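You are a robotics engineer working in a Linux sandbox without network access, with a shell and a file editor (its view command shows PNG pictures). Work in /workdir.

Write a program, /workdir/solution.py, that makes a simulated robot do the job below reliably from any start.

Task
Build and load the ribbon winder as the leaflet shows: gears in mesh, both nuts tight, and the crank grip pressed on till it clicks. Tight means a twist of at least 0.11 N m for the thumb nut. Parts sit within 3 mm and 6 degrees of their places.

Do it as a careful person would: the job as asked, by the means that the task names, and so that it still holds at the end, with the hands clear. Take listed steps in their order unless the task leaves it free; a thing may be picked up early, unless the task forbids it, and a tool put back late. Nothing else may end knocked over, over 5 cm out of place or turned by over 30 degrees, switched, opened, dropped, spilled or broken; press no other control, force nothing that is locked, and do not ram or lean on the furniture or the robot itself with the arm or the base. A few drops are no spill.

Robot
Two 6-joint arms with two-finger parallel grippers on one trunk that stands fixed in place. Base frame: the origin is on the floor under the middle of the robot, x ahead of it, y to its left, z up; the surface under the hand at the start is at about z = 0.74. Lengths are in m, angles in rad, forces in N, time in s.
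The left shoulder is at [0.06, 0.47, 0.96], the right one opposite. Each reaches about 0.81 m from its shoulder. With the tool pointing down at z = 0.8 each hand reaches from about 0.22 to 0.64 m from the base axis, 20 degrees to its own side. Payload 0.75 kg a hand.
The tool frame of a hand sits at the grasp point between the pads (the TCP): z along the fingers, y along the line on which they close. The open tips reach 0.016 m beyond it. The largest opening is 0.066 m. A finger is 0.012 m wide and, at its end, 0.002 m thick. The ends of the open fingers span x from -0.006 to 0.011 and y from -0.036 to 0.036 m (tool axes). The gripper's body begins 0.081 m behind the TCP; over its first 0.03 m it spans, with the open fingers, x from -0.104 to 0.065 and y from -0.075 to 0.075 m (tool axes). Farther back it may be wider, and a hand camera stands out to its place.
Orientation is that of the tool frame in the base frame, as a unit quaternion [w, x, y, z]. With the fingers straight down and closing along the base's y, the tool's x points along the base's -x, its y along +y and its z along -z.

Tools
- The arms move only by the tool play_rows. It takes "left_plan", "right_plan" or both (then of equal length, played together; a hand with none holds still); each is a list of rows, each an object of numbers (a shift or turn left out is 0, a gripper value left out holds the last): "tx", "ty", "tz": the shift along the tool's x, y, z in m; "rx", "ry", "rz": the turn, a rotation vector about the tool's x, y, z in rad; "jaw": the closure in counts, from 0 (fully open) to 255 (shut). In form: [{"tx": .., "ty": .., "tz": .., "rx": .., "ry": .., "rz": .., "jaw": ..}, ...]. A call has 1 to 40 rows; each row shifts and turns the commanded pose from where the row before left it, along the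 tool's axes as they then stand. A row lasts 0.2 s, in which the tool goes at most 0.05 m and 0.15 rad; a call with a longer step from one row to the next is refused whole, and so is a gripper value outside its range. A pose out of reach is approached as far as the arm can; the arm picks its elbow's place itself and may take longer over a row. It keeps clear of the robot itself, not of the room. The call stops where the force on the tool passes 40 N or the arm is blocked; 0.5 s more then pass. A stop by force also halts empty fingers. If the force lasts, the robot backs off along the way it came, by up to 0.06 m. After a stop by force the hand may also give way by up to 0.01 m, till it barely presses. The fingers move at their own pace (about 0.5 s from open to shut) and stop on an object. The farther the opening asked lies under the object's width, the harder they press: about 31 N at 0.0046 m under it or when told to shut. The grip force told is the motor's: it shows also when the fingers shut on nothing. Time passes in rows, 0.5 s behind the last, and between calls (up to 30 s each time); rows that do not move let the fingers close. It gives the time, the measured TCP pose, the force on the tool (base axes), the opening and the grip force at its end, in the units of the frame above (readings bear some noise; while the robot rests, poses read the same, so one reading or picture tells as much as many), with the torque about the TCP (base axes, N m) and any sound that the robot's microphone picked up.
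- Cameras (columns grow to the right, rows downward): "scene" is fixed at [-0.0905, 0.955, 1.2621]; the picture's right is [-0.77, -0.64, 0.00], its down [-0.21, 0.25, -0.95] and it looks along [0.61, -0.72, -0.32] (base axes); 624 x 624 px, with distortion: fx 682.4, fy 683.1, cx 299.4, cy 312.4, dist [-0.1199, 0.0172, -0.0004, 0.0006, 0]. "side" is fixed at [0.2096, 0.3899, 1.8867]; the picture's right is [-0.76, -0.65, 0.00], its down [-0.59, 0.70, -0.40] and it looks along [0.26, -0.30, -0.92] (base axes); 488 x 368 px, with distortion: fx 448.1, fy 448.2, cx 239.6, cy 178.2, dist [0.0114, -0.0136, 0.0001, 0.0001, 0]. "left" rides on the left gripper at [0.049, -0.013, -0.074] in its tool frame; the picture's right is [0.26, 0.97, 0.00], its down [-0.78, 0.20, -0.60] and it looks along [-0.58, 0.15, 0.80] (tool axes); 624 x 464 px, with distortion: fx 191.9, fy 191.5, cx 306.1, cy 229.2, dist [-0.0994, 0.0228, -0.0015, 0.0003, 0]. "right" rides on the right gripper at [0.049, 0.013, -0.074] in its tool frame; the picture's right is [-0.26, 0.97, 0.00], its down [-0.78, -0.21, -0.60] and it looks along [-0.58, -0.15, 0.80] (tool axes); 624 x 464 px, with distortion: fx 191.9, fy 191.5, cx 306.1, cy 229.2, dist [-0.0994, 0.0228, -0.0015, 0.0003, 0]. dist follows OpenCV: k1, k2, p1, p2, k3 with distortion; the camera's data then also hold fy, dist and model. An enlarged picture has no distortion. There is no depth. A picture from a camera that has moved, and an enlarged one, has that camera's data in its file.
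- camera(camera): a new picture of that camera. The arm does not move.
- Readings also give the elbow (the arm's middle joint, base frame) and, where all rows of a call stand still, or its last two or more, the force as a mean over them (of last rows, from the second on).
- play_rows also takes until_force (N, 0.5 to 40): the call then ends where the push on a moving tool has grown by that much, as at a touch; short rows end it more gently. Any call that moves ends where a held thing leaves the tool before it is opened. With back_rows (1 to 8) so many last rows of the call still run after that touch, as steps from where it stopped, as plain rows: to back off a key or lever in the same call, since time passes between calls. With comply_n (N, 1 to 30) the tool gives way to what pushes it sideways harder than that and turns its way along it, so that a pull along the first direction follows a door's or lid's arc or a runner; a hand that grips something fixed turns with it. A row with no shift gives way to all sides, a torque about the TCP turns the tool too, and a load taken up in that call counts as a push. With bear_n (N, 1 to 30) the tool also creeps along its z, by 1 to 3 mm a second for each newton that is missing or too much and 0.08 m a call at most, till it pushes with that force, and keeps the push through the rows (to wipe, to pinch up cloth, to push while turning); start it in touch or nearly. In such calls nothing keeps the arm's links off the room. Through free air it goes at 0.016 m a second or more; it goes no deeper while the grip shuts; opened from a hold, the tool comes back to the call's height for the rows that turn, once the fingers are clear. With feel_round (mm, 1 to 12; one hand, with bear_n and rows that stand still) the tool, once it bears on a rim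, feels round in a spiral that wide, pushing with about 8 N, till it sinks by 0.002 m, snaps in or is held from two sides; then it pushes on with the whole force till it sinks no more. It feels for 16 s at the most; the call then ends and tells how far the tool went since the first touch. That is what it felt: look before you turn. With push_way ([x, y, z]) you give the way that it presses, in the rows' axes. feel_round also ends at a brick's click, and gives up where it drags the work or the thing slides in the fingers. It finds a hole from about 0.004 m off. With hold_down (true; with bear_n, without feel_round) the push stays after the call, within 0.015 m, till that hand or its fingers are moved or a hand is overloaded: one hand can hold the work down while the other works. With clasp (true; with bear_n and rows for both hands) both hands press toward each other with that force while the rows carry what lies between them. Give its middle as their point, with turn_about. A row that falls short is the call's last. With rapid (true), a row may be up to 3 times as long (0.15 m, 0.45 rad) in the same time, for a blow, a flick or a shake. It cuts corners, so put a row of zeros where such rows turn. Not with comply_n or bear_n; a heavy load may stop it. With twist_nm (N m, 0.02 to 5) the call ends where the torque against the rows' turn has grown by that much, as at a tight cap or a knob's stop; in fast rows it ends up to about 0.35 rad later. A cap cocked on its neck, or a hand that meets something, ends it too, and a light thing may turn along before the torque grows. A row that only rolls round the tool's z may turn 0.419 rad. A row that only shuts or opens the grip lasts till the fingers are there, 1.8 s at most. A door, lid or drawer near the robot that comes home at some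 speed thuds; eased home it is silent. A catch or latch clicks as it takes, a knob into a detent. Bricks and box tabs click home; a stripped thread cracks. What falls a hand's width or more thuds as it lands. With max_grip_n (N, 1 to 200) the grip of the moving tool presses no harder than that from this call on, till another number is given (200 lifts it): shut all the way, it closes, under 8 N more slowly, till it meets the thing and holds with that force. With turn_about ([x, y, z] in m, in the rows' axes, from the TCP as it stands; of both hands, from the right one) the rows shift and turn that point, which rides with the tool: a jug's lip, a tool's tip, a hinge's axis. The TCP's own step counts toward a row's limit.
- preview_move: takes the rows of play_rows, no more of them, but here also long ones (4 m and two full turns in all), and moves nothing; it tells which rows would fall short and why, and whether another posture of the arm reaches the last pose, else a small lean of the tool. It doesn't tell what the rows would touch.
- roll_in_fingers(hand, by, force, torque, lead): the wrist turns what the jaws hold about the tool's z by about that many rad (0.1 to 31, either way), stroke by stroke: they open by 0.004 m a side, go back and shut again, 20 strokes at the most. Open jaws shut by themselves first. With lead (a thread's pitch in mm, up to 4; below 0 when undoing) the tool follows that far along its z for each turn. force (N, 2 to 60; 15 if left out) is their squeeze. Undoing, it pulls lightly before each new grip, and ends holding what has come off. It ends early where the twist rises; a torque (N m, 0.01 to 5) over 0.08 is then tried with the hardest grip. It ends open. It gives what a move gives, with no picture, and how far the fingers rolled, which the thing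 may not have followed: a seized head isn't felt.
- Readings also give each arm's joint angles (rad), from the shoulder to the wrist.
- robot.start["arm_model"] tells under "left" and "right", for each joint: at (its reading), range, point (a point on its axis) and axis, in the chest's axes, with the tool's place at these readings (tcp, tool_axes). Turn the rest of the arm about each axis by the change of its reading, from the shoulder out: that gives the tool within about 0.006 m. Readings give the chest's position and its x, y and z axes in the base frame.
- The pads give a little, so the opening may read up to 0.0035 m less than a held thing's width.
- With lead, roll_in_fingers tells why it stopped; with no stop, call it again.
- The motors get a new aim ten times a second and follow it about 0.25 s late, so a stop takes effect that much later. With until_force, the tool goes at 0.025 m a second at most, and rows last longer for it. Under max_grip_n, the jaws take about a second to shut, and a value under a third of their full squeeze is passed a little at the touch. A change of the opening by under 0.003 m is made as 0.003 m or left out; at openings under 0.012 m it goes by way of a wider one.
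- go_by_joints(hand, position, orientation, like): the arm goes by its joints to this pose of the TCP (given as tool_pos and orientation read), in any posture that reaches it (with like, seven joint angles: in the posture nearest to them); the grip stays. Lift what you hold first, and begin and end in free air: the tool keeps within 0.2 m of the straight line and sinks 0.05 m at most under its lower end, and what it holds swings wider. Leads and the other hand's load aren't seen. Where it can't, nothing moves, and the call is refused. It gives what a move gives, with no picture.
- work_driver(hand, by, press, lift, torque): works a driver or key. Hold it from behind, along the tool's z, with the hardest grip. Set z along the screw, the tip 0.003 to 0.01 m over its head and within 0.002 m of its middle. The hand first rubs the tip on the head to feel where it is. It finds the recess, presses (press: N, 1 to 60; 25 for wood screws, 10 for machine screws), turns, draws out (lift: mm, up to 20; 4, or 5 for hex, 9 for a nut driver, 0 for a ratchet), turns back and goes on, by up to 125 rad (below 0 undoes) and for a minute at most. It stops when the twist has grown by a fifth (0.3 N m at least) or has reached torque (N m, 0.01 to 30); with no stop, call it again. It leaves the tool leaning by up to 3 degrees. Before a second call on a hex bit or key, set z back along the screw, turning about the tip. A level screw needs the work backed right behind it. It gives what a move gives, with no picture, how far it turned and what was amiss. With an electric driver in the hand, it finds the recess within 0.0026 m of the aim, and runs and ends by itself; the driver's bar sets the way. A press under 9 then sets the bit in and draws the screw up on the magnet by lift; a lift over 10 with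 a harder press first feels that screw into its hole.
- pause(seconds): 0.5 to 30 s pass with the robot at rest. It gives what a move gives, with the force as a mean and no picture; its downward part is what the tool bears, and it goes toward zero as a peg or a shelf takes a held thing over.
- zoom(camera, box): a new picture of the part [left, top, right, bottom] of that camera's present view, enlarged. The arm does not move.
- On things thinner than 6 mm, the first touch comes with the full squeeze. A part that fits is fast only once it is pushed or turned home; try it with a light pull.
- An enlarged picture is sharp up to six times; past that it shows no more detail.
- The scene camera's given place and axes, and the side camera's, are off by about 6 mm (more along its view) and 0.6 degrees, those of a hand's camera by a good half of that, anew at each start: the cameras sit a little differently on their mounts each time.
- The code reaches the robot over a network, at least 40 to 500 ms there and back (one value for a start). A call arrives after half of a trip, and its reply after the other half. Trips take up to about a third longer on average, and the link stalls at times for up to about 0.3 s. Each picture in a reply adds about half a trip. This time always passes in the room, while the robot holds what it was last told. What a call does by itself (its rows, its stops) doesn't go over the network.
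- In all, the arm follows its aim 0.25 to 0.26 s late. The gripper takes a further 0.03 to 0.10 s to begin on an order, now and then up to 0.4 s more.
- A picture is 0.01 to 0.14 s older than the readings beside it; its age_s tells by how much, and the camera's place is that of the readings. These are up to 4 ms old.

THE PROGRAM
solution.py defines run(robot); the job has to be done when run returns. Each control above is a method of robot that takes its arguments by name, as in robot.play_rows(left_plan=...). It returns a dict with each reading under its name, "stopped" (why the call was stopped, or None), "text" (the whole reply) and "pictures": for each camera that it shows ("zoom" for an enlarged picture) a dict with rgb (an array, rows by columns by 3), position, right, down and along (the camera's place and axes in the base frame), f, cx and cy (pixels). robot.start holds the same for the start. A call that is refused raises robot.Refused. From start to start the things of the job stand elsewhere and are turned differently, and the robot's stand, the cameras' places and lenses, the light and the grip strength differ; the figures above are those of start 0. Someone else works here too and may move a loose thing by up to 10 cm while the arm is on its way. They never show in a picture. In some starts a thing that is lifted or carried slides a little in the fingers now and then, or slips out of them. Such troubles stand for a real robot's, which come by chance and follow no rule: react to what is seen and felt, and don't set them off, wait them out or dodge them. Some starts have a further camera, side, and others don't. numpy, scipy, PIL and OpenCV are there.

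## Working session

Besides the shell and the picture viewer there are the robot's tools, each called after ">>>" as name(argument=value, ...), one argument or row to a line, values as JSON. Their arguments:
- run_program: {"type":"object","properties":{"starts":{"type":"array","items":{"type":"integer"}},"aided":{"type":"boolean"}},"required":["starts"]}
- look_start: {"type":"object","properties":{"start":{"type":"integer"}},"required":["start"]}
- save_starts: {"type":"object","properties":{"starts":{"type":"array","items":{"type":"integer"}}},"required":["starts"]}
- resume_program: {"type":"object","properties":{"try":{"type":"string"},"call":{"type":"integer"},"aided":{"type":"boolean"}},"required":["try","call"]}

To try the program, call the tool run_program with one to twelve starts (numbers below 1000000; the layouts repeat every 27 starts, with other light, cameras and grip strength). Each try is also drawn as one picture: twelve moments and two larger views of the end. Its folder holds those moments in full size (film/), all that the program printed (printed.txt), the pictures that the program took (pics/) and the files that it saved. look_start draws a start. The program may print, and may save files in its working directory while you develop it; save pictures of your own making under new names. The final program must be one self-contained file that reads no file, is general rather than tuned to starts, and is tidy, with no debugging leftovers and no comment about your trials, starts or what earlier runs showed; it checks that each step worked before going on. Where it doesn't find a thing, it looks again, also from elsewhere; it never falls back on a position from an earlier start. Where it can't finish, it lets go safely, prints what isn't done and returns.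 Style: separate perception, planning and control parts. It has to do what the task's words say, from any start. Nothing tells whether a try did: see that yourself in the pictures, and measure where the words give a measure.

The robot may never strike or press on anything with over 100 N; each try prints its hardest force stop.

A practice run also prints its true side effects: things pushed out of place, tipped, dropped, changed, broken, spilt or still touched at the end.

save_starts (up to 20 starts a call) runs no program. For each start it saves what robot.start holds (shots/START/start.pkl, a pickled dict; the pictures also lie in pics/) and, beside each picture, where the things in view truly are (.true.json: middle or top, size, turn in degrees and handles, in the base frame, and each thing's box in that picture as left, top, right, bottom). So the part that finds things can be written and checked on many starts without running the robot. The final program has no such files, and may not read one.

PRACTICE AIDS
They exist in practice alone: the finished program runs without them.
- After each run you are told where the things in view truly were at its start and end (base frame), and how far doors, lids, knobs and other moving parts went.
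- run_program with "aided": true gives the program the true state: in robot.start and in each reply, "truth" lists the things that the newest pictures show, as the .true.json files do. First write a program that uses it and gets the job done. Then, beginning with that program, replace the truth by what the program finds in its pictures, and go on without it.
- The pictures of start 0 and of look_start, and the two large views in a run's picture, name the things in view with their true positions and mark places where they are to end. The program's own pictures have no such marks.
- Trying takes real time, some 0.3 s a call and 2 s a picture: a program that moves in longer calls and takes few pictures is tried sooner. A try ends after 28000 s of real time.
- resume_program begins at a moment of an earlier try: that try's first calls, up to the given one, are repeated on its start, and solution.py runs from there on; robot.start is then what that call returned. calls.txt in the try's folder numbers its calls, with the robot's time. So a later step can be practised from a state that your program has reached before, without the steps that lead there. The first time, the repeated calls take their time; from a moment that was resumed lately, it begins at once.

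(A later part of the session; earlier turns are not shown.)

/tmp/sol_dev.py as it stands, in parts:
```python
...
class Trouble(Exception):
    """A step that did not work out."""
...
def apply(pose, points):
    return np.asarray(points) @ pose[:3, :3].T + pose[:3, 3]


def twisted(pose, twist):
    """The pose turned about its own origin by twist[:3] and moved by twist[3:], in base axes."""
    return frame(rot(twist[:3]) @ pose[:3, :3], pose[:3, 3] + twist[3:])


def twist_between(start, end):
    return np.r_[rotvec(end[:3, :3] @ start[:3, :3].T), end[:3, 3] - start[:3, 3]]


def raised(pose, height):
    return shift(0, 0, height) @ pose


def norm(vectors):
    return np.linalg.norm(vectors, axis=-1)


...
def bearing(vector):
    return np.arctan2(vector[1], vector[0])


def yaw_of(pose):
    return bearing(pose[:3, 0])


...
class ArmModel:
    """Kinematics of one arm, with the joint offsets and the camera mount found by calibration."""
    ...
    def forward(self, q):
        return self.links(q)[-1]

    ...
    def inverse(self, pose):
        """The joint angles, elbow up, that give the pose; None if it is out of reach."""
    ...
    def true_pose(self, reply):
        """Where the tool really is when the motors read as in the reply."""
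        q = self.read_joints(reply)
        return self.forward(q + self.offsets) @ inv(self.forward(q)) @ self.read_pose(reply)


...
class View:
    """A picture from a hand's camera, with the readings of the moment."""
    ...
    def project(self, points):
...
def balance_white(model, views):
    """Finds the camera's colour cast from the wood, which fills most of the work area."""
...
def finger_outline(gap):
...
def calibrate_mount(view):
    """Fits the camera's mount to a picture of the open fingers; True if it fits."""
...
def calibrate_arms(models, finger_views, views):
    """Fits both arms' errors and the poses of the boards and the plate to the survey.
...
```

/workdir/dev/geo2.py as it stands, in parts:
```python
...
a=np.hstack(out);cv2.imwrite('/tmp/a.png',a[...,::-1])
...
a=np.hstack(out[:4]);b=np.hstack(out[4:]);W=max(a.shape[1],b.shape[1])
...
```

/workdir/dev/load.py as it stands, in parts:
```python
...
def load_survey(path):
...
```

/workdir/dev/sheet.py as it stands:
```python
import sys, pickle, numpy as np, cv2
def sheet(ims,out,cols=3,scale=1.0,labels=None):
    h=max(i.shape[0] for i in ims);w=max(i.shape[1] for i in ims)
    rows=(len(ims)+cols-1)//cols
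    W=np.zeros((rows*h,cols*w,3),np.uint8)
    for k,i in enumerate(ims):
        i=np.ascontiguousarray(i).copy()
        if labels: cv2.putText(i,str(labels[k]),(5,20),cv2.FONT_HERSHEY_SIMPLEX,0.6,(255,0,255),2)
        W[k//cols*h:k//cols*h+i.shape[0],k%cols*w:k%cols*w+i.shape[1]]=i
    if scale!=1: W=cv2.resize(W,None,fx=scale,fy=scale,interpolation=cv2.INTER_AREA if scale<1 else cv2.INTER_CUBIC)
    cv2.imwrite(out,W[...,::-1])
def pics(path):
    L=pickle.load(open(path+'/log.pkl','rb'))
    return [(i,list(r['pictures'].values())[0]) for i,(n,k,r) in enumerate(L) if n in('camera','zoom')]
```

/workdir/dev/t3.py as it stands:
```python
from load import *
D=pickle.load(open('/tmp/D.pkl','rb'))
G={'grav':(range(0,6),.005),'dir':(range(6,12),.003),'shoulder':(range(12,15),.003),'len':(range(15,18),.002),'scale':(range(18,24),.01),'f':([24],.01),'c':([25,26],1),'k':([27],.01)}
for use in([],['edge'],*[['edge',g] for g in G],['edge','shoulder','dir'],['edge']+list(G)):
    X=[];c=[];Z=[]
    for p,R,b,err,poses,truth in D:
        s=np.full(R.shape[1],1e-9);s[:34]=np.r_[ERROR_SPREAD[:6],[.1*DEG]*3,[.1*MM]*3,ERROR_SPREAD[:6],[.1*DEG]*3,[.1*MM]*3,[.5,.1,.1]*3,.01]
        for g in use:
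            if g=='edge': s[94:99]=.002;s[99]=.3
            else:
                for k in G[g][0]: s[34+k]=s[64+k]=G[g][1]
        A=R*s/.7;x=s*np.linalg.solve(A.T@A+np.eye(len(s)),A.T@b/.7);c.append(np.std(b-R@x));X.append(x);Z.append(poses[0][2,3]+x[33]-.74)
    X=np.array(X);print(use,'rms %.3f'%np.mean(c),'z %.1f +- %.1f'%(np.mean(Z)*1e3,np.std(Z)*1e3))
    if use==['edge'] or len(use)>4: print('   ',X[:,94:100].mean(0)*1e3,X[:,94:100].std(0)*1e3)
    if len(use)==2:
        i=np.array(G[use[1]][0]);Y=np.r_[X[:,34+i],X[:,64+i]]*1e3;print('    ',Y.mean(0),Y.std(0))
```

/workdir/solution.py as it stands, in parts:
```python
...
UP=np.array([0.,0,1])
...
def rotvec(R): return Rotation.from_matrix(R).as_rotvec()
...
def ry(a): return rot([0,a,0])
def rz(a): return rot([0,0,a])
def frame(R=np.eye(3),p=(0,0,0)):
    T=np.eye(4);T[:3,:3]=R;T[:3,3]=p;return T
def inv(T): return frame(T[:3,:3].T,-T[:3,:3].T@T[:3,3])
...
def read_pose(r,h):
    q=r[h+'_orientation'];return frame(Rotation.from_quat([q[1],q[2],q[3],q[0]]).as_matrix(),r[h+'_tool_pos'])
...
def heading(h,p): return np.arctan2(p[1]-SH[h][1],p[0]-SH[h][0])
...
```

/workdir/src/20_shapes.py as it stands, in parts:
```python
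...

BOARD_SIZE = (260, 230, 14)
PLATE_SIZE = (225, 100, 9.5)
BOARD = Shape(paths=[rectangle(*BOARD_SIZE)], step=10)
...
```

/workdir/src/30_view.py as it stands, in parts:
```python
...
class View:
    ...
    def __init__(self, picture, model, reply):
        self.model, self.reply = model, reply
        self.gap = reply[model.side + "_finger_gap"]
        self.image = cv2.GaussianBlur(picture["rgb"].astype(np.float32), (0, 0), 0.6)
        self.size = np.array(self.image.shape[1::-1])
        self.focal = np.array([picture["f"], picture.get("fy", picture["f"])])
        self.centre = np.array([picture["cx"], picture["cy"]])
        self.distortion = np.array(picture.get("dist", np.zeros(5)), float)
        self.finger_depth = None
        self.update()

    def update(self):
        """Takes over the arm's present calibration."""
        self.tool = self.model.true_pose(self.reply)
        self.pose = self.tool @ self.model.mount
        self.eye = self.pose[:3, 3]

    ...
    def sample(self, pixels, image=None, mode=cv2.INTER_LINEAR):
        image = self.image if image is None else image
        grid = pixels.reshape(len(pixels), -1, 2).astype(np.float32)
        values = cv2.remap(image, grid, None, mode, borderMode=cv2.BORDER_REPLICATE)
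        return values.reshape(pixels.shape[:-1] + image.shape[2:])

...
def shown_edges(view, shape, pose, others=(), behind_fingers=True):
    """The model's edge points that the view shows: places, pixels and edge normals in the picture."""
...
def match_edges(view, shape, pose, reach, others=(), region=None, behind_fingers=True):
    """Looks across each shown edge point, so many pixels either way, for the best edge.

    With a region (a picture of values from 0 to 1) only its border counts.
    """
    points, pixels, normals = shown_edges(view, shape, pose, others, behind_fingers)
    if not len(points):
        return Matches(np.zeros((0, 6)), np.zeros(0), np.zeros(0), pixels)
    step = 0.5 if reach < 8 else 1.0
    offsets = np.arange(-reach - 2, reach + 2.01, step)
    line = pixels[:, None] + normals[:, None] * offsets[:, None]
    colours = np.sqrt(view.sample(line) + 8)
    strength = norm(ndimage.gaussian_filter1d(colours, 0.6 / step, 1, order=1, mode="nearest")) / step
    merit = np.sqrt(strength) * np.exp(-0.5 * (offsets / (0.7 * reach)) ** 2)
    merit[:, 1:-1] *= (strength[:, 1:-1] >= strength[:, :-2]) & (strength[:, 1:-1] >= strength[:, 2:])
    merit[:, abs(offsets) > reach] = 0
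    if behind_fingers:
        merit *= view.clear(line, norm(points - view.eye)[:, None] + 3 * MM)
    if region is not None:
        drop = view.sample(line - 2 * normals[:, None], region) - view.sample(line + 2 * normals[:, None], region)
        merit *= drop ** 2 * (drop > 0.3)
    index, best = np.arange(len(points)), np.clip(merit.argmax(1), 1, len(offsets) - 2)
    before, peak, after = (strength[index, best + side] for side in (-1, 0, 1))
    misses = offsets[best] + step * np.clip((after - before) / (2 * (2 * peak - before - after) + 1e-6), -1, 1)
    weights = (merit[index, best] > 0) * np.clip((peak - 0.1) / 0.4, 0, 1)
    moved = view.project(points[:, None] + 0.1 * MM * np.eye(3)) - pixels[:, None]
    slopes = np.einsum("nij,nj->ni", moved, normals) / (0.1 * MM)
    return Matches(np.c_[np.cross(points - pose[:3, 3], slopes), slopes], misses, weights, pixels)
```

```bash
cd /workdir; sed -i 's/self.centre = np.array(\[picture\["cx"\], picture\["cy"\]\])/self.centre = np.array([picture["cx"], picture["cy"]]) - 0.5/' src/30_view.py; python dev/t2.py; python dev/t3.py
cat > dev/t.py <<'E'
from load import *
out=[]
for p in sorted(glob.glob('runs/007_*'))[:6]:
    M,V,F,th=load_survey(p)
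    for h in M:
        calibrate_mount(F[h]);e=[]
        for v in [v for v in V if v.model is M[h]][:3]+[F[h]]:
            v.update();m=match_edges(v,finger_outline(v.gap),v.tool,2,behind_fingers=False);P,px,n=shown_edges(v,finger_outline(v.gap),v.tool,behind_fingers=False)
            ok=m.weights>.9;e.append(np.linalg.lstsq(np.c_[n,np.ones(len(n))][ok],m.misses[ok],rcond=None)[0])
        out.append(np.r_[np.median(e[:3],0),e[3]])
print(np.array(out).mean(0),np.array(out).std(0))
E
python dev/t.py
```

```text
[] rms 0.354 z -0.9 +- 2.1
['edge'] rms 0.327 z -0.7 +- 2.2
    [-0.31 -0.21 -0.46 -0.61  0.15 22.02] [ 0.25  0.18  0.25  0.32  0.3  38.52]
['edge', 'grav'] rms 0.306 z -1.0 +- 2.0
     [ 0.   -0.11  1.17 -1.98 -0.27 -0.  ] [0.   0.51 3.51 5.57 2.89 0.  ]
['edge', 'dir'] rms 0.295 z -1.1 +- 2.3
     [ 0.36 -0.12  0.04  0.19 -0.11 -0.06] [0.4  0.72 0.72 0.37 0.65 0.68]
['edge', 'shoulder'] rms 0.312 z -0.8 +- 2.1
     [ 0.    0.   -0.02] [0.03 0.89 1.92]
['edge', 'len'] rms 0.311 z -0.9 +- 2.4
     [0.54 0.29 0.07] [0.81 0.89 0.87]
['edge', 'scale'] rms 0.296 z -0.7 +- 1.8
     [ 1.21  2.21  1.74  0.03  0.11 -0.28] [2.31 4.44 2.88 2.94 2.01 0.83]
['edge', 'f'] rms 0.324 z -0.9 +- 2.2
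     [0.44] [1.46]
['edge', 'c'] rms 0.319 z -0.6 +- 2.2
     [-40.17 -97.88] [152.96 555.22]
['edge', 'k'] rms 0.321 z -0.9 +- 2.1
     [0.33] [1.49]
['edge', 'shoulder', 'dir'] rms 0.281 z -1.0 +- 2.2
['edge', 'grav', 'dir', 'shoulder', 'len', 'scale', 'f', 'c', 'k'] rms 0.246 z -0.4 +- 1.2
    [ 0.01  0.18 -0.55 -0.35  0.12 -0.84] [ 0.25  0.24  0.31  0.23  0.27 56.46]
[-0.04  0.02 -0.25  0.   -0.01 -0.01] [0.03 0.03 0.09 0.01 0.01 0.02]
```

```bash
cd /workdir; python - <<'E'
s=open('src/30_view.py').read()
s=s.replace('''    colours = np.sqrt(view.sample(line) + 8)
    strength = norm(ndimage.gaussian_filter1d(colours, 0.6 / step, 1, order=1, mode="nearest")) / step
    merit = np.sqrt(strength) *''','''    colours = view.sample(line)
    strength = norm(ndimage.gaussian_filter1d(colours, 0.6 / step, 1, order=1, mode="nearest")) / step
    contrast = strength / (2 * np.sqrt(colours.mean(2) + 8))
    merit = np.sqrt(contrast) *''')
s=s.replace("np.clip((peak - 0.1) / 0.4, 0, 1)","np.clip((contrast[index, best] - 0.1) / 0.4, 0, 1)")
open('src/30_view.py','w').write(s)
E
python dev/t.py; python dev/t2.py; python dev/t3.py | sed -n '1,3p;19,22p'
```

```text
[-0.03  0.04 -0.1   0.    0.01  0.01] [0.04 0.04 0.08 0.   0.01 0.01]
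[] rms 0.354 z -0.5 +- 2.1
['edge'] rms 0.324 z -0.3 +- 2.2
    [-0.43 -0.28 -0.61 -0.51  0.08 41.08] [ 0.23  0.2   0.34  0.38  0.35 38.42]
     [0.55] [1.46]
['edge', 'shoulder', 'dir'] rms 0.280 z -0.6 +- 2.2
['edge', 'grav', 'dir', 'shoulder', 'len', 'scale', 'f', 'c', 'k'] rms 0.245 z -0.7 +- 1.2
    [-0.12  0.13 -0.64 -0.21  0.07 20.47] [ 0.21  0.21  0.35  0.2   0.3  40.64]
```

```bash
cd /workdir; sed -i 's/BOARD_SIZE = (260, 230, 14)/BOARD_SIZE = (259.3, 229.3, 14)/; s/PLATE_SIZE = (225, 100, 9.5)/PLATE_SIZE = (223.9, 98.9, 9.6)/' src/20_shapes.py; cat dev/e4.py dev/geo2.py; python - <<'E'
import sys; sys.path.insert(0,'/workdir/dev')
from sheet import *
P=pics('runs/006_start13');print(len(P))
z=[p['rgb'] for i,p in P if 'dist' not in p]
sheet(z[:20],'/tmp/a.png',5,0.55,labels=list(range(20)))
E
```

```text
def run(robot):
    robot=Logger(robot)
    try:
        A=Arm(robot,'right');B=Arm(robot,'left')
        A.go(tool([0.3,-0.45,1.1],0))
        v=View(robot.start['pictures']['scene'])
        p=np.array([0.40,0.17,0.98]);d=p-[0,0,-0.04]-v.T[:3,3];d/=np.linalg.norm(d)
        e=np.cross(UP,d);e/=np.linalg.norm(e);z=-np.cross(d,e)
        for k,(x,jaw) in enumerate(((-d,0),(e,0),(-d,255))):
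            T=frame(np.array([x,np.cross(z,x),z]).T,p);print(ik('left',T))
            B.go(T,rest=4,jaw=jaw)
            for c,w in ((p-z*0.03,70),(p-z*0.1,200)):
                u=v.proj(app(inv(v.T),c));u=np.clip(u,w,624-w);robot.note(B.T)
                robot.zoom(camera='scene',box=[int(u[0]-w),int(u[1]-w),int(u[0]+w),int(u[1]+w)])
        B.go(tool([0.3,0.45,1.1],0))
        t=[t for t in robot.start['truth'] if t['name']=='winder base'][0]
        c=np.array(t['centre']);hd=heading('right',c);F=frame(rz(np.radians(t['yaw'])),[*c[:2],0.74])
        s=app(F,[-0.006,0,0.06]);e=rz(hd)[:,1]
        A.go(tool(s+[0,0,0.08]-e*0.035,hd,0.5),jaw=255)
        A.line(tool(s-e*0.035,hd,0.5),rest=3)
        for i in range(6):
            r=A.line(tool(s+e*(i-2)*0.01,hd,0.5),step=0.004,rest=2);print(r['right_wrist_force'],r['stopped'],A.T[:3,3]-A.cmd[:3,3])
        A.line(tool(s+[0,0,0.08],hd,0.5))
        r=robot.camera(camera='scene')
    finally: robot.dump()
import sys; sys.path.insert(0,'/workdir/dev')
from geo import *
def grid(im,w,z0,z1,s,zb):
    im=im.copy()
    for z in range(0,200,2):
        y=int(round((z1-zb-z/1000)*1000*s))
        if 0<=y<im.shape[0]:
            cv2.line(im,(0,y),(25 if z%10==0 else 10,y),(255,0,255)); c=im.shape[1]//2; cv2.line(im,(c-(5 if z%10==0 else 1),y),(c+(5 if z%10==0 else 1),y),(255,0,255))
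            if z%10==0: cv2.putText(im,str(z),(27,y+4),0,0.4,(255,0,255))
    return im
th,Z,v,T=scene(13);t=th['winder base'];F=frame(rz(np.radians(t['yaw'])),[*t['centre'][:2],0.74])
out=[]
for k,x,y,w in((0,-77,0,.032),(1,-6.2,0,.012),(1,24.3,0,.012),(2,72.3,0,.012),(0,-41,-38,.012)):
    out.append(grid(side(Z[k][1],app(F,[x/1000,y/1000,0]),w,0.74,0.835),w,.74,.835,10,.74))
a=np.hstack(out);cv2.imwrite('/tmp/a.png',a[...,::-1])
out=[]
for k,w in((3,.036),(5,.032),(6,.024),(7,.032),(8,.032),(9,.016)):
    out.append(grid(side(Z[k][1],Z[k][0][1],w,0.738,0.825,8),w,.738,.825,8,.754))
th,Z,v,T=scene(7)
for k,w in((3,.036),(4,.024),(10,.016)):
    out.append(grid(side(Z[k][1],Z[k][0][1],w,0.738,0.825,8),w,.738,.825,8,.754))
a=np.hstack(out[:4]);b=np.hstack(out[4:]);W=max(a.shape[1],b.shape[1])
cv2.imwrite('/tmp/b.png',np.vstack([np.pad(a,((0,0),(0,W-a.shape[1]),(0,0))),np.pad(b[250:],((0,0),(0,W-b.shape[1]),(0,0)))])[...,::-1])
7
```

View /tmp/a.png

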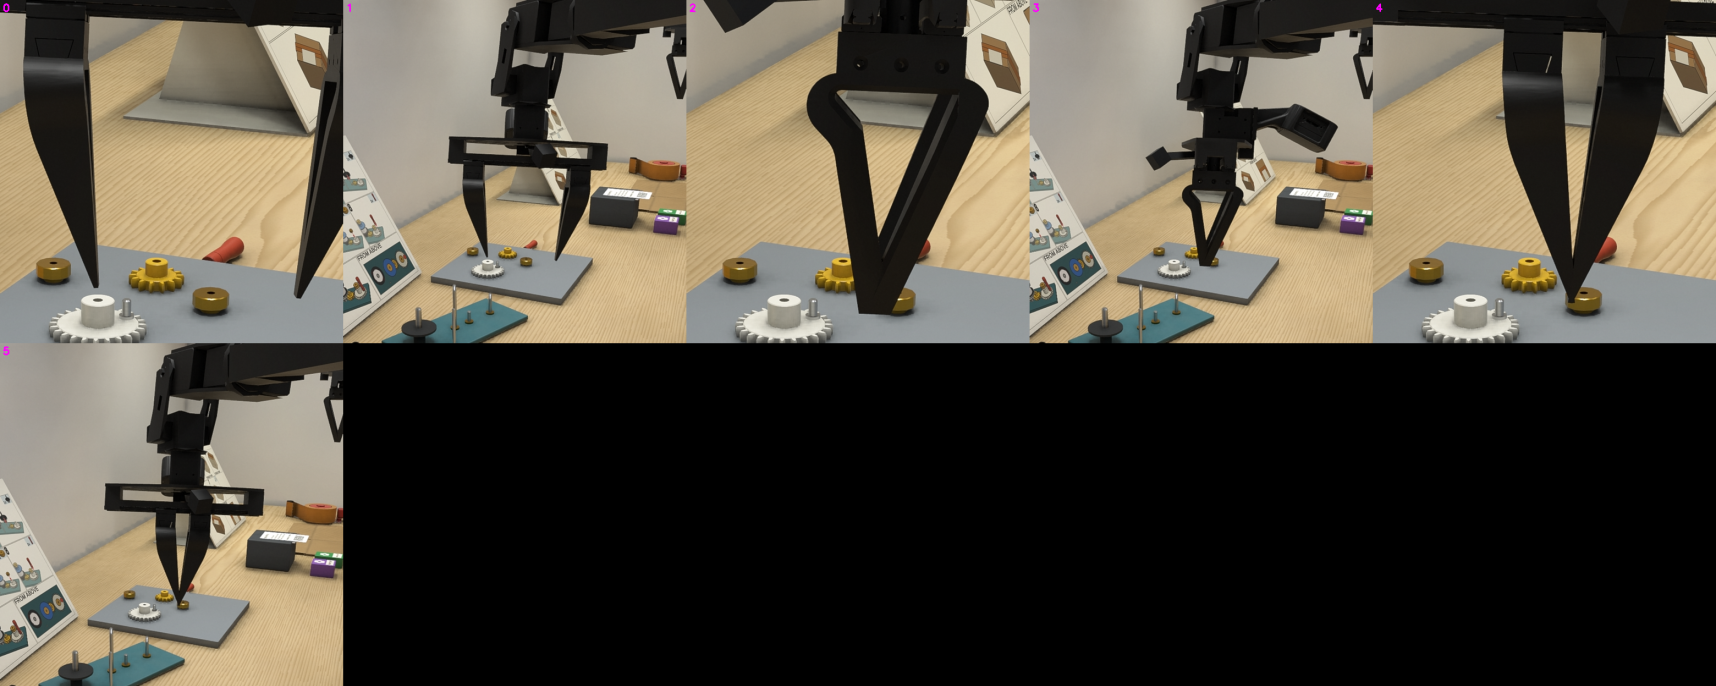

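```bash
cd /workdir; cat > src/60_control.py <<'E'

# ======================================================================================
# Control
# ======================================================================================

ROW_SHIFT, ROW_TURN = 0.048, 0.145
JOINT_DRAG = np.array([0.004, 0.02, 0.01, 0.007, 0.01, 0.005])


class Link:
    """The robot, with its newest readings."""

    def __init__(self, robot):
        self.robot, self.reply = robot, robot.start

    def call(self, name, **arguments):
        try:
            reply = getattr(self.robot, name)(**arguments)
        except self.robot.Refused as refusal:
            raise Trouble(f"{name} was refused: {refusal}") from None
        if "time_s" in reply:
            self.reply = reply
        return reply


def eased(count):
    """Shares of a way for so many rows at full speed, with a gentle start and end."""
    steps = np.r_[0.4, np.ones(max(0, count - 1)), 0.5, 0.2] if count > 1 else np.array([0.7, 0.3])
    return np.cumsum(steps) / steps.sum()


def between(start, end, share):
    return twisted(start, twist_between(start, end) * share)


class Arm:
    """Moves one arm to true poses.

    Each joint trails its command by a sag and, against its motion, by a drag. Both are added to the
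    command, and both are learnt from where the joint comes to rest.
    """

    def __init__(self, link, side):
        self.link, self.side = link, side
        self.model = ArmModel(side, link.reply)
        self.command = self.model.read_pose(link.reply)
        self.lag = np.c_[np.zeros(6), JOINT_DRAG]
        self.doubt = np.array([np.diag([drag, 0.3 * drag]) ** 2 for drag in JOINT_DRAG])

    @property
    def pose(self):
        return self.model.true_pose(self.link.reply)

    @property
    def joints(self):
        return self.solve(self.pose)

    @property
    def gap(self):
        return self.link.reply[self.side + "_finger_gap"]

    def solve(self, pose):
        q = self.model.inverse(pose)
        if q is None:
            raise Trouble(f"the {self.side} arm cannot reach that far")
        return q

    def play(self, commands, jaw=None, **options):
        """Sends commanded poses as rows; gives the last reply."""
        rows = []
        for target in commands:
            start, whole = self.command, twist_between(self.command, target)
            count = int(max(norm(whole[:3]) / ROW_TURN, norm(whole[3:]) / ROW_SHIFT)) + 1
            for share in np.arange(1, count + 1) / count:
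                pose = between(start, target, share)
                step = inv(self.command) @ pose
                values = np.r_[step[:3, 3], rotvec(step[:3, :3])].tolist()
                rows.append(dict(zip(("tx", "ty", "tz", "rx", "ry", "rz"), values)))
                self.command = pose
        if jaw is not None:
            rows[0]["jaw"] = jaw
        for first in range(0, len(rows), 40):
            reply = self.link.call("play_rows", **{self.side + "_plan": rows[first:first + 40]}, **options)
            if reply["stopped"]:
                self.resync()
                break
        return reply

    def resync(self):
        """Takes up the command anew after the robot has changed it by itself."""
        self.command = self.model.read_pose(self.link.reply)
        self.doubt[:, 0, 0] += JOINT_DRAG ** 2

    def follow(self, path, free=True, **options):
        """Follows true joint angles. In free air the arm learns from where it ends."""
        start = self.joints
        steps = np.diff(np.vstack([start, *path]), axis=0)
        way, commands = np.zeros(6), []
        for q, step in zip(path, steps):
            way = np.where(abs(step) > 5e-5, np.sign(step), way)
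            commands.append(q - self.model.offsets + self.lag[:, 0] + self.lag[:, 1] * way)
        commands += [commands[-1], commands[-1] - self.lag[:, 1] * way]
        reply = self.play([self.model.forward(q) for q in commands], **options)
        if reply["stopped"]:
            raise Trouble(f"the {self.side} arm was stopped: {reply['stopped']}")
        if free:
            self.learn(start, path[-1], way)

    def learn(self, start, aim, way):
        travel = norm(aim[:3] - start[:3]) + 0.3 * norm(aim[3:] - start[3:])
        for joint, (miss, moved) in enumerate(zip(aim - self.joints, self.joints - start)):
            drag, doubt = JOINT_DRAG[joint], self.doubt[joint]
            doubt += np.diag([0.05 + travel, 0.02 + 0.2 * travel]) ** 2 * drag ** 2 / 4
            if abs(moved) > 0.001 or abs(miss) > 0.001:
                row = np.array([1, way[joint]])
                gain = doubt @ row / (row @ doubt @ row + 0.0008 ** 2)
                self.lag[joint] += gain * miss
                self.lag[joint, 1] = np.clip(self.lag[joint, 1], 0.3 * drag, 2 * drag)
                doubt -= np.outer(gain, row @ doubt)

    def line(self, pose, step=0.015, **options):
        """Goes straight to the pose, so far in each row."""
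        start, whole = self.pose, twist_between(self.pose, pose)
        count = int(max(norm(whole[3:]) / step, norm(whole[:3]) / (5 * step))) + 1
        self.follow([self.solve(between(start, pose, share)) for share in eased(count)], **options)

    def swing(self, pose, pace=1.0, **options):
        """Goes to the pose by the joints, the fingertips changing their height evenly."""
        start, end = self.joints, self.solve(pose)
        heights = apply(self.pose, PINCH)[2], apply(pose, PINCH)[2]
        rough = [self.model.forward(q) for q in np.linspace(start, end, 9)]
        lengths = sum(norm(twist_between(a, b).reshape(2, 3)) for a, b in itertools.pairwise(rough))
        path = []
        for share in eased(int(max(lengths / [0.12, 0.035]) / pace) + 1):
            q = start + (end - start) * share
            passed = self.model.forward(q)
            level = self.model.inverse(raised(passed, np.interp(share, (0, 1), heights) - apply(passed, PINCH)[2]))
            path.append(q if level is None or abs(level - q).max() > 0.5 else level)
        self.follow(path, **options)

    def settle(self, pose, point=PINCH, within=0.5 * MM, tries=4):
        """Corrects till the point of the tool stands where the pose has it, most closely sideways."""
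        for _ in range(tries):
            miss = apply(pose, point) - apply(self.pose, point)
            if norm(miss * [1, 1, 0.3]) < within:
                return
            self.line(pose, 0.005)

    def jaws(self, gap, **options):
        """Opens the fingers to the gap; at zero they shut on what is between them."""
        self.play([self.command], jaw=int(round(255 * (1 - np.clip(gap / FULL_GAP, 0, 1)))), **options)

    def look(self):
        return View(self.link.call("camera", camera=self.side)["pictures"][self.side], self.model, self.link.reply)

    def zoom(self, box):
        reply = self.link.call("zoom", camera=self.side, box=[int(side) for side in box])
        return View(reply["pictures"]["zoom"], self.model, self.link.reply)

E
cat > src/50_plan.py <<'E'

# ======================================================================================
# Planning
# ======================================================================================

def hand_pose(point, yaw, tilt=0.0):
    """The tool with its fingertips about the point, tilted outward along the heading."""
    axes = rz(yaw) @ ry(np.pi - tilt)
    return frame(axes, np.asarray(point) - axes @ PINCH)

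E
cat > dev/logger.py <<'E'

class Logger:
    def __init__(s,robot):
        s._r=robot;s.start=robot.start;s.Refused=robot.Refused;s.log=[('start',{},robot.start)]
    def __getattr__(s,n):
        def f(**k):
            r=getattr(s._r,n)(**k);s.log.append((n,k,r));return r
        return f
    def note(s,*a): s.log.append(('note',a,None))
    def dump(s):
        import pickle;pickle.dump(s.log,open('log.pkl','wb'))
np.set_printoptions(suppress=True,linewidth=190,precision=2)
E
cat > dev/e6.py <<'E'
SURVEY=[((0.42,0.33,0.98),0,25),((0.52,0.38,0.95),0,25),((0.50,0.38,0.96),85,10),((0.50,0.17,0.96),-60,5),((0.45,0.10,0.95),10,25),((0.36,0.12,0.96),55,10)]
def park(a): a.swing(hand_pose([0.3,SIDES[a.side]*0.45,1.0],0))
def zoom_at(a,p,r):
    v=View(robot_start['pictures'][a.side],a.model,a.link.reply);u=v.project(np.array([p]))[0];w=max(52,r/norm(p-v.eye)*192*1.15)
    return a.zoom(np.clip([u[0]-w,u[1]-w,u[0]+w,u[1]+w],0,[624,464,624,464]))
def run(robot):
    global robot_start
    robot=Logger(robot);robot_start=robot.start
    try:
        link=Link(robot);arms={h:Arm(link,h) for h in SIDES};V=[];F=[]
        park(arms['left'])
        for h,sg in SIDES.items():
            a=arms[h];a.swing(hand_pose([0.27,sg*0.2,0.9],0,-0.2));F.append(a.zoom([180,140,440,333]));print(calibrate_mount(F[-1]))
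            for p,yaw,tilt in SURVEY:
                a.swing(hand_pose([p[0],sg*p[1],p[2]],-sg*yaw*DEG,tilt*DEG));V.append(a.look())
            balance_white(a.model,V[-6:]);park(a)
        poses=calibrate_arms([a.model for a in arms.values()],F,V)
        th={}
        for n,k,r in robot.log:
            for t in (r or {}).get('truth',[]): th[t['name']]=t
        d=np.r_[poses[2][:2,3]-th['winder base']['centre'][:2],0];print(d/MM,poses[0][2,3],[a.model.errors for a in arms.values()])
        robot.note('cal',{h:(a.model.errors,a.model.tint) for h,a in arms.items()},poses)
        for h,names in(('left',('geared spindle','empty core','top flange','supply roll')),('right',('large gear','small gear','thumb nut','crank grip'))):
            a=arms[h]
            for n in names:
                p=np.array(th[n]['centre'])+d;hd=bearing(p-a.model.shoulder)
                for dy,tilt,up in((0,.45,.06),(.7,.8,.04)):
                    T=hand_pose(p+UP*up-rz(hd+dy)[:,0]*.01,hd+dy,tilt)
                    if a.model.inverse(T) is None or a.model.inverse(T)[2]<.5: continue
                    if dy==0: a.swing(raised(T,.05))
                    a.swing(T);e=twist_between(a.pose,T);a.settle(T,within=1*MM);print(n,e[3:]/MM,twist_between(a.pose,T)[3:]/MM,a.lag.T.ravel()*1000)
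                    robot.note('part',n,p);zoom_at(a,p,.04 if 'nut' not in n else .02)
                a.line(raised(a.pose,.05))
            if h=='left': park(a)
        B=poses[2]
        if np.cos(yaw_of(B)-th['winder base']['yaw']*DEG)<0: B=B@frame(rz(np.pi))
        p=apply(B,[-.006,0,.06]);hd=bearing(p-a.model.shoulder);tilt=np.arcsin(np.clip((norm((p-a.model.shoulder)[:2])-.56)/.215,0,1));print('tilt',tilt)
        T=hand_pose(p+rz(hd)[:,0]*.002,hd,tilt);a.swing(raised(T,.06));robot.note('base',B);a.look();a.jaws(.03);a.line(T,.008);a.settle(T);a.look()
        def f(): r=link.call('pause',seconds=1.0);print(r['right_mean force'],r['right_ft_torque'],a.gap,r['right_gripper_force'],apply(a.pose,PINCH)/MM,[(t['centre'],t.get('yaw'),t.get('tilt')) for t in r.get('truth',[]) if t['name']=='winder base'])
        f();a.jaws(0);f()
        for z in(.01,.02,.03): a.line(raised(T,z),.005);f()
        a.look();link.call('camera',camera='scene')
        g=np.array([.34,-.01,p[2]+.03]);T=hand_pose(g,bearing(g-a.model.shoulder),tilt);a.swing(T,.4);f();a.look()
        a.line(raised(T,-.032),.004,free=False);f();a.jaws(.04);a.line(raised(T,.06));a.look();link.call('camera',camera='scene');print(link.reply['text'][-200:])
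    finally: robot.dump()
E
cat > dev/build.sh <<'E'
cd /workdir; cat src/*.py dev/logger.py dev/$1.py > solution.py; python -m py_compile solution.py && rm -rf __pycache__
E
sh dev/build.sh e6
```

```text
(no output)
```

>>> run_program(
  starts=[1,4],
  aided=true,
)

```text
start 1: the program crashed; ended at 235 s after 128 calls; force stops 1, the hardest at 40 N; side effects: winder base is still touched; picture: runs/008_start1/film.png
truly, at the start (base frame, m): winder base middle [0.545, 0.011, 0.783], turned -114.0 degrees; large gear middle [0.615, -0.205, 0.766], turned -90.0 degrees; small gear middle [0.62, -0.31, 0.763], turned -90.0 degrees; geared spindle middle [0.62, 0.248, 0.785], turned -88.0 degrees; empty core middle [0.532, 0.243, 0.766], turned -96.0 degrees; top flange middle [0.616, 0.353, 0.76], turned -88.0 degrees; supply roll middle [0.537, 0.33, 0.766], turned -104.0 degrees; thumb nut middle [0.44, -0.257, 0.76], turned -3.0 degrees; thumb nut middle [0.532, -0.26, 0.76], turned -123.0 degrees; crank grip middle [0.385, -0.268, 0.747], turned -176.0 degrees; gear board middle [0.555, -0.25, 0.747], turned -90.0 degrees; spool board middle [0.553, 0.296, 0.747], turned -88.0 degrees
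truly, at the end (base frame, m): winder base middle [0.532, 0.001, 0.783], turned -112.0 degrees; large gear middle [0.615, -0.205, 0.766], turned -90.0 degrees; small gear middle [0.62, -0.31, 0.763], turned -90.0 degrees; geared spindle middle [0.62, 0.248, 0.785], turned -88.0 degrees; empty core middle [0.471, 0.272, 0.766], turned -94.0 degrees; top flange middle [0.616, 0.353, 0.76], turned -88.0 degrees; supply roll middle [0.537, 0.33, 0.766], turned -104.0 degrees; thumb nut middle [0.44, -0.257, 0.76], turned -3.0 degrees; thumb nut middle [0.532, -0.26, 0.76], turned -123.0 degrees; crank grip middle [0.385, -0.268, 0.747], turned -176.0 degrees; gear board middle [0.555, -0.25, 0.747], turned -90.0 degrees; winder leaflet middle [0.818, 0.059, 0.873], turned -94.0 degrees; spool board middle [0.553, 0.296, 0.747], turned -88.0 degrees
4   8.62   2.33   3.     5.7 ]
large gear [ 1.89 -2.14 -0.41] [-0.29 -0.07 -0.06] [ -0.72 -10.28  -0.69 -10.56  -6.26   4.32   3.16  17.59   7.99   2.56   3.26   4.24]
small gear [ 1.22 -1.17 -0.51] [-1.28  0.49 -0.96] [  0.16 -14.11  -2.71 -20.36  -0.42  12.22   3.01  24.85   6.97   2.1    4.17   5.27]
small gear [ 1.3  -1.79  2.19] [ 0.35  0.29 -1.35] [ -1.84 -14.35  -6.27 -19.4   -3.99   8.73   3.19  23.03   8.02   2.16   3.     5.49]
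thumb nut [ 0.98 -1.55  0.13] [-0.74  0.03  0.69] [ -1.07 -11.25  -2.56 -22.66   0.15  13.41   3.25  21.35   6.32   2.55   3.92   4.42]
thumb nut [ 2.22 -1.17  0.12] [0.64 0.52 0.85] [ -3.11 -12.77  -0.8  -15.48  -6.33   6.48   2.05  22.38   3.64   4.11   3.66   1.59]
crank grip [ 1.62 -3.58  2.93] [-0.04  0.05  0.58] [ -3.02  -6.87   1.87 -35.78   4.31  27.92   1.97  17.89   4.29   5.66   3.5    3.69]
crank grip [ 3.7  -2.45 -0.45] [0.86 0.12 0.79] [ -4.64  -9.07  -1.05 -26.58  -9.9   18.27   2.08  18.39   4.9    6.87   3.     4.97]
tilt 0.6128512723184718
[3.29, 3.84, -1.23] [0.03, -0.02, -0.01] 0.03 0.1 [545.96  12.27 799.7 ] [([0.545, 0.011, 0.783], -114.0, 0)]
[3.87, 4.97, 0.13] [-0.04, -0.07, -0.07] 0.0059 28.3 [544.44  13.79 799.52] [([0.545, 0.011, 0.783], -113.0, 0)]
[9.64, 10.08, -3.43] [-0.19, 0.19, 0.0] 0.0059 28.4 [542.62  12.18 799.74] [([0.543, 0.009, 0.783], -113.0, 0)]
[13.94, 15.36, -5.93] [-0.13, 0.08, -0.01] 0.0059 27.5 [540.48  10.36 800.01] [([0.541, 0.007, 0.783], -113.0, 0)]
[8.15, 8.16, -16.18] [-0.15, 0.11, 0.03] 0.0059 28.3 [539.55   5.8  804.05] [([0.541, 0.003, 0.786], -112.0, 1)]
Traceback (most recent call last):
  File "solution.py", line 800, in run
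    g=np.array([.34,-.01,p[2]+.03]);T=hand_pose(g,bearing(g-a.model.shoulder),tilt);a.swing(T,.4);f();a.look()
                                                                                    ~~~~~~~^^^^^^
  File "solution.py", line 725, in swing
    self.follow(path, **options)
    ~~~~~~~~~~~^^^^^^^^^^^^^^^^^
  File "solution.py", line 691, in follow
    raise Trouble(f"the {self.side} arm was stopped: {reply['stopped']}")
<run_path>.Trouble: the right arm was stopped: stopped in row 4 (right hand): the force on the tool passed its limit at 40 N (the readings are from after the stop); the commanded pose is now the measured one

start 4: the program crashed; ended at 243 s after 124 calls; force stops 0; side effects: none; picture: runs/008_start4/film.png
truly, at the start (base frame, m): winder base middle [0.527, 0.068, 0.783], turned 170.0 degrees; large gear middle [0.611, -0.187, 0.766], turned -90.0 degrees; small gear middle [0.556, -0.274, 0.763], turned 94.0 degrees; geared spindle middle [0.568, 0.232, 0.785], turned 149.0 degrees; empty core middle [0.495, 0.24, 0.766], turned -90.0 degrees; top flange middle [0.62, 0.345, 0.76], turned -90.0 degrees; supply roll middle [0.54, 0.338, 0.766], turned 12.0 degrees; thumb nut middle [0.554, -0.12, 0.76], turned -55.0 degrees; thumb nut middle [0.492, -0.192, 0.76], turned 151.0 degrees; crank grip middle [0.637, -0.075, 0.747], turned 152.0 degrees; shipping label middle [0.415, -0.7, 0.815], turned -90.0 degrees; label feeder middle [0.441, -0.7, 0.777], turned -90.0 degrees; hair clip box middle [0.31, -0.655, 0.756], turned -90.0 degrees; satin petal box middle [0.21, -0.655, 0.755], turned -91.0 degrees; brown carton left wall middle [0.32, -0.89, 0.748], turned to 2.0 degrees (shut 90.0, open 0.0); brown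 carton left top flap middle [0.405, -0.89, 0.748], turned to 0.0 degrees (shut 90.0, open 0.0)
truly, at the end (base frame, m): winder base middle [0.523, 0.065, 0.783], turned 171.0 degrees; large gear middle [0.611, -0.187, 0.766], turned -90.0 degrees; small gear middle [0.556, -0.274, 0.763], turned 94.0 degrees; geared spindle middle [0.568, 0.232, 0.785], turned 149.0 degrees; empty core middle [0.495, 0.24, 0.766], turned -90.0 degrees; top flange middle [0.629, 0.282, 0.76], turned -90.0 degrees; supply roll middle [0.54, 0.338, 0.766], turned 12.0 degrees; thumb nut middle [0.554, -0.12, 0.76], turned -55.0 degrees; thumb nut middle [0.492, -0.192, 0.76], turned 151.0 degrees; crank grip middle [0.637, -0.075, 0.747], turned 152.0 degrees; spool board middle [0.555, 0.29, 0.747], turned -90.0 degrees; gear board middle [0.551, -0.232, 0.747], turned -90.0 degrees; winder leaflet middle [0.819, 0.02, 0.873], turned -88.0 degrees
truly, parts that move: brown carton left wall turns from 90 (shut) to 0 (open) degrees: 2 at the start, 2 to 2 on the way, 2 at the end; brown carton left top flap turns from 90 (shut) to 0 (open) degrees: 0 at the start, 0 to 0 on the way, 0 at the end
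 [ 0.13  0.34 -0.75] [ 1.63 -9.23  3.86 13.06  4.71 -7.55  2.15 19.2   7.19  3.3   3.29  1.91]
large gear [-0.71  0.55  1.07] [-0.71  0.55  1.07] [ -1.76 -16.9   -3.75  20.9   -2.56  -8.35   5.1   14.33  11.64   6.78   6.45   3.71]
large gear [-3.82  2.92 -3.05] [ 1.83 -0.19  1.38] [  1.91 -13.15  -0.35  24.16   1.91  -7.09   4.17  14.5    9.4    3.14   4.14   1.82]
small gear [-0.22  2.29  1.32] [0.44 0.01 0.61] [  1.11 -15.77  -4.65  27.84  -3.8  -13.67   3.55  21.15   8.94   4.61   4.82   2.97]
small gear [-5.11  1.47 -2.08] [-0.19 -0.34 -1.06] [  2.06 -11.99   0.11  21.4    6.22  -9.15   2.33  19.69   7.99   4.03   6.14   3.31]
thumb nut [-1.67  0.59  0.4 ] [-0.42 -0.13  1.39] [  2.33 -22.2    2.76  25.37  -4.96 -12.65   1.39  19.79   8.77   3.43   7.42   2.74]
thumb nut [-2.27  0.85 -2.12] [-0.16  0.08 -0.39] [  2.63 -13.59  -1.37  18.16   6.01  -4.43   1.37  17.97   9.78   2.1    9.65   3.65]
crank grip [0.72 0.53 2.38] [ 0.4   0.13 -0.82] [  3.34 -32.05   8.28  25.75  -5.81  -9.46   1.44  23.79  11.46   2.72   3.96   1.5 ]
tilt 0.8187988593913873
[1.37, 1.85, -1.51] [0.1, -0.11, 0.0] 0.03 0.0 [531.43  72.5  797.93] [([0.527, 0.068, 0.783], 170.0, 0)]
[-1.89, -2.19, -0.22] [0.18, -0.16, -0.01] 0.0057 26.1 [531.55  71.61 797.87] [([0.527, 0.068, 0.783], 170.0, 0)]
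[3.87, 3.92, -0.67] [-0.03, -0.12, 0.01] 0.0057 26.1 [530.22  70.21 797.8 ] [([0.525, 0.067, 0.783], 170.0, 0)]
[8.11, 8.46, -4.4] [0.09, -0.11, -0.01] 0.0057 26.4 [528.8   68.79 797.92] [([0.524, 0.065, 0.783], 170.0, 0)]
[13.77, 13.94, -9.6] [0.17, -0.11, 0.03] 0.0057 26.0 [527.48  67.52 797.99] [([0.523, 0.064, 0.783], 170.0, 0)]
Traceback (most recent call last):
  File "solution.py", line 800, in run
    g=np.array([.34,-.01,p[2]+.03]);T=hand_pose(g,bearing(g-a.model.shoulder),tilt);a.swing(T,.4);f();a.look()
                                                                                    ~~~~~~~^^^^^^
  File "solution.py", line 725, in swing
    self.follow(path, **options)
    ~~~~~~~~~~~^^^^^^^^^^^^^^^^^
  File "solution.py", line 691, in follow
    raise Trouble(f"the {self.side} arm was stopped: {reply['stopped']}")
<run_path>.Trouble: the right arm was stopped: stopped in row 10 (right hand): the held thing left the tool; the commanded pose is now the measured one
```

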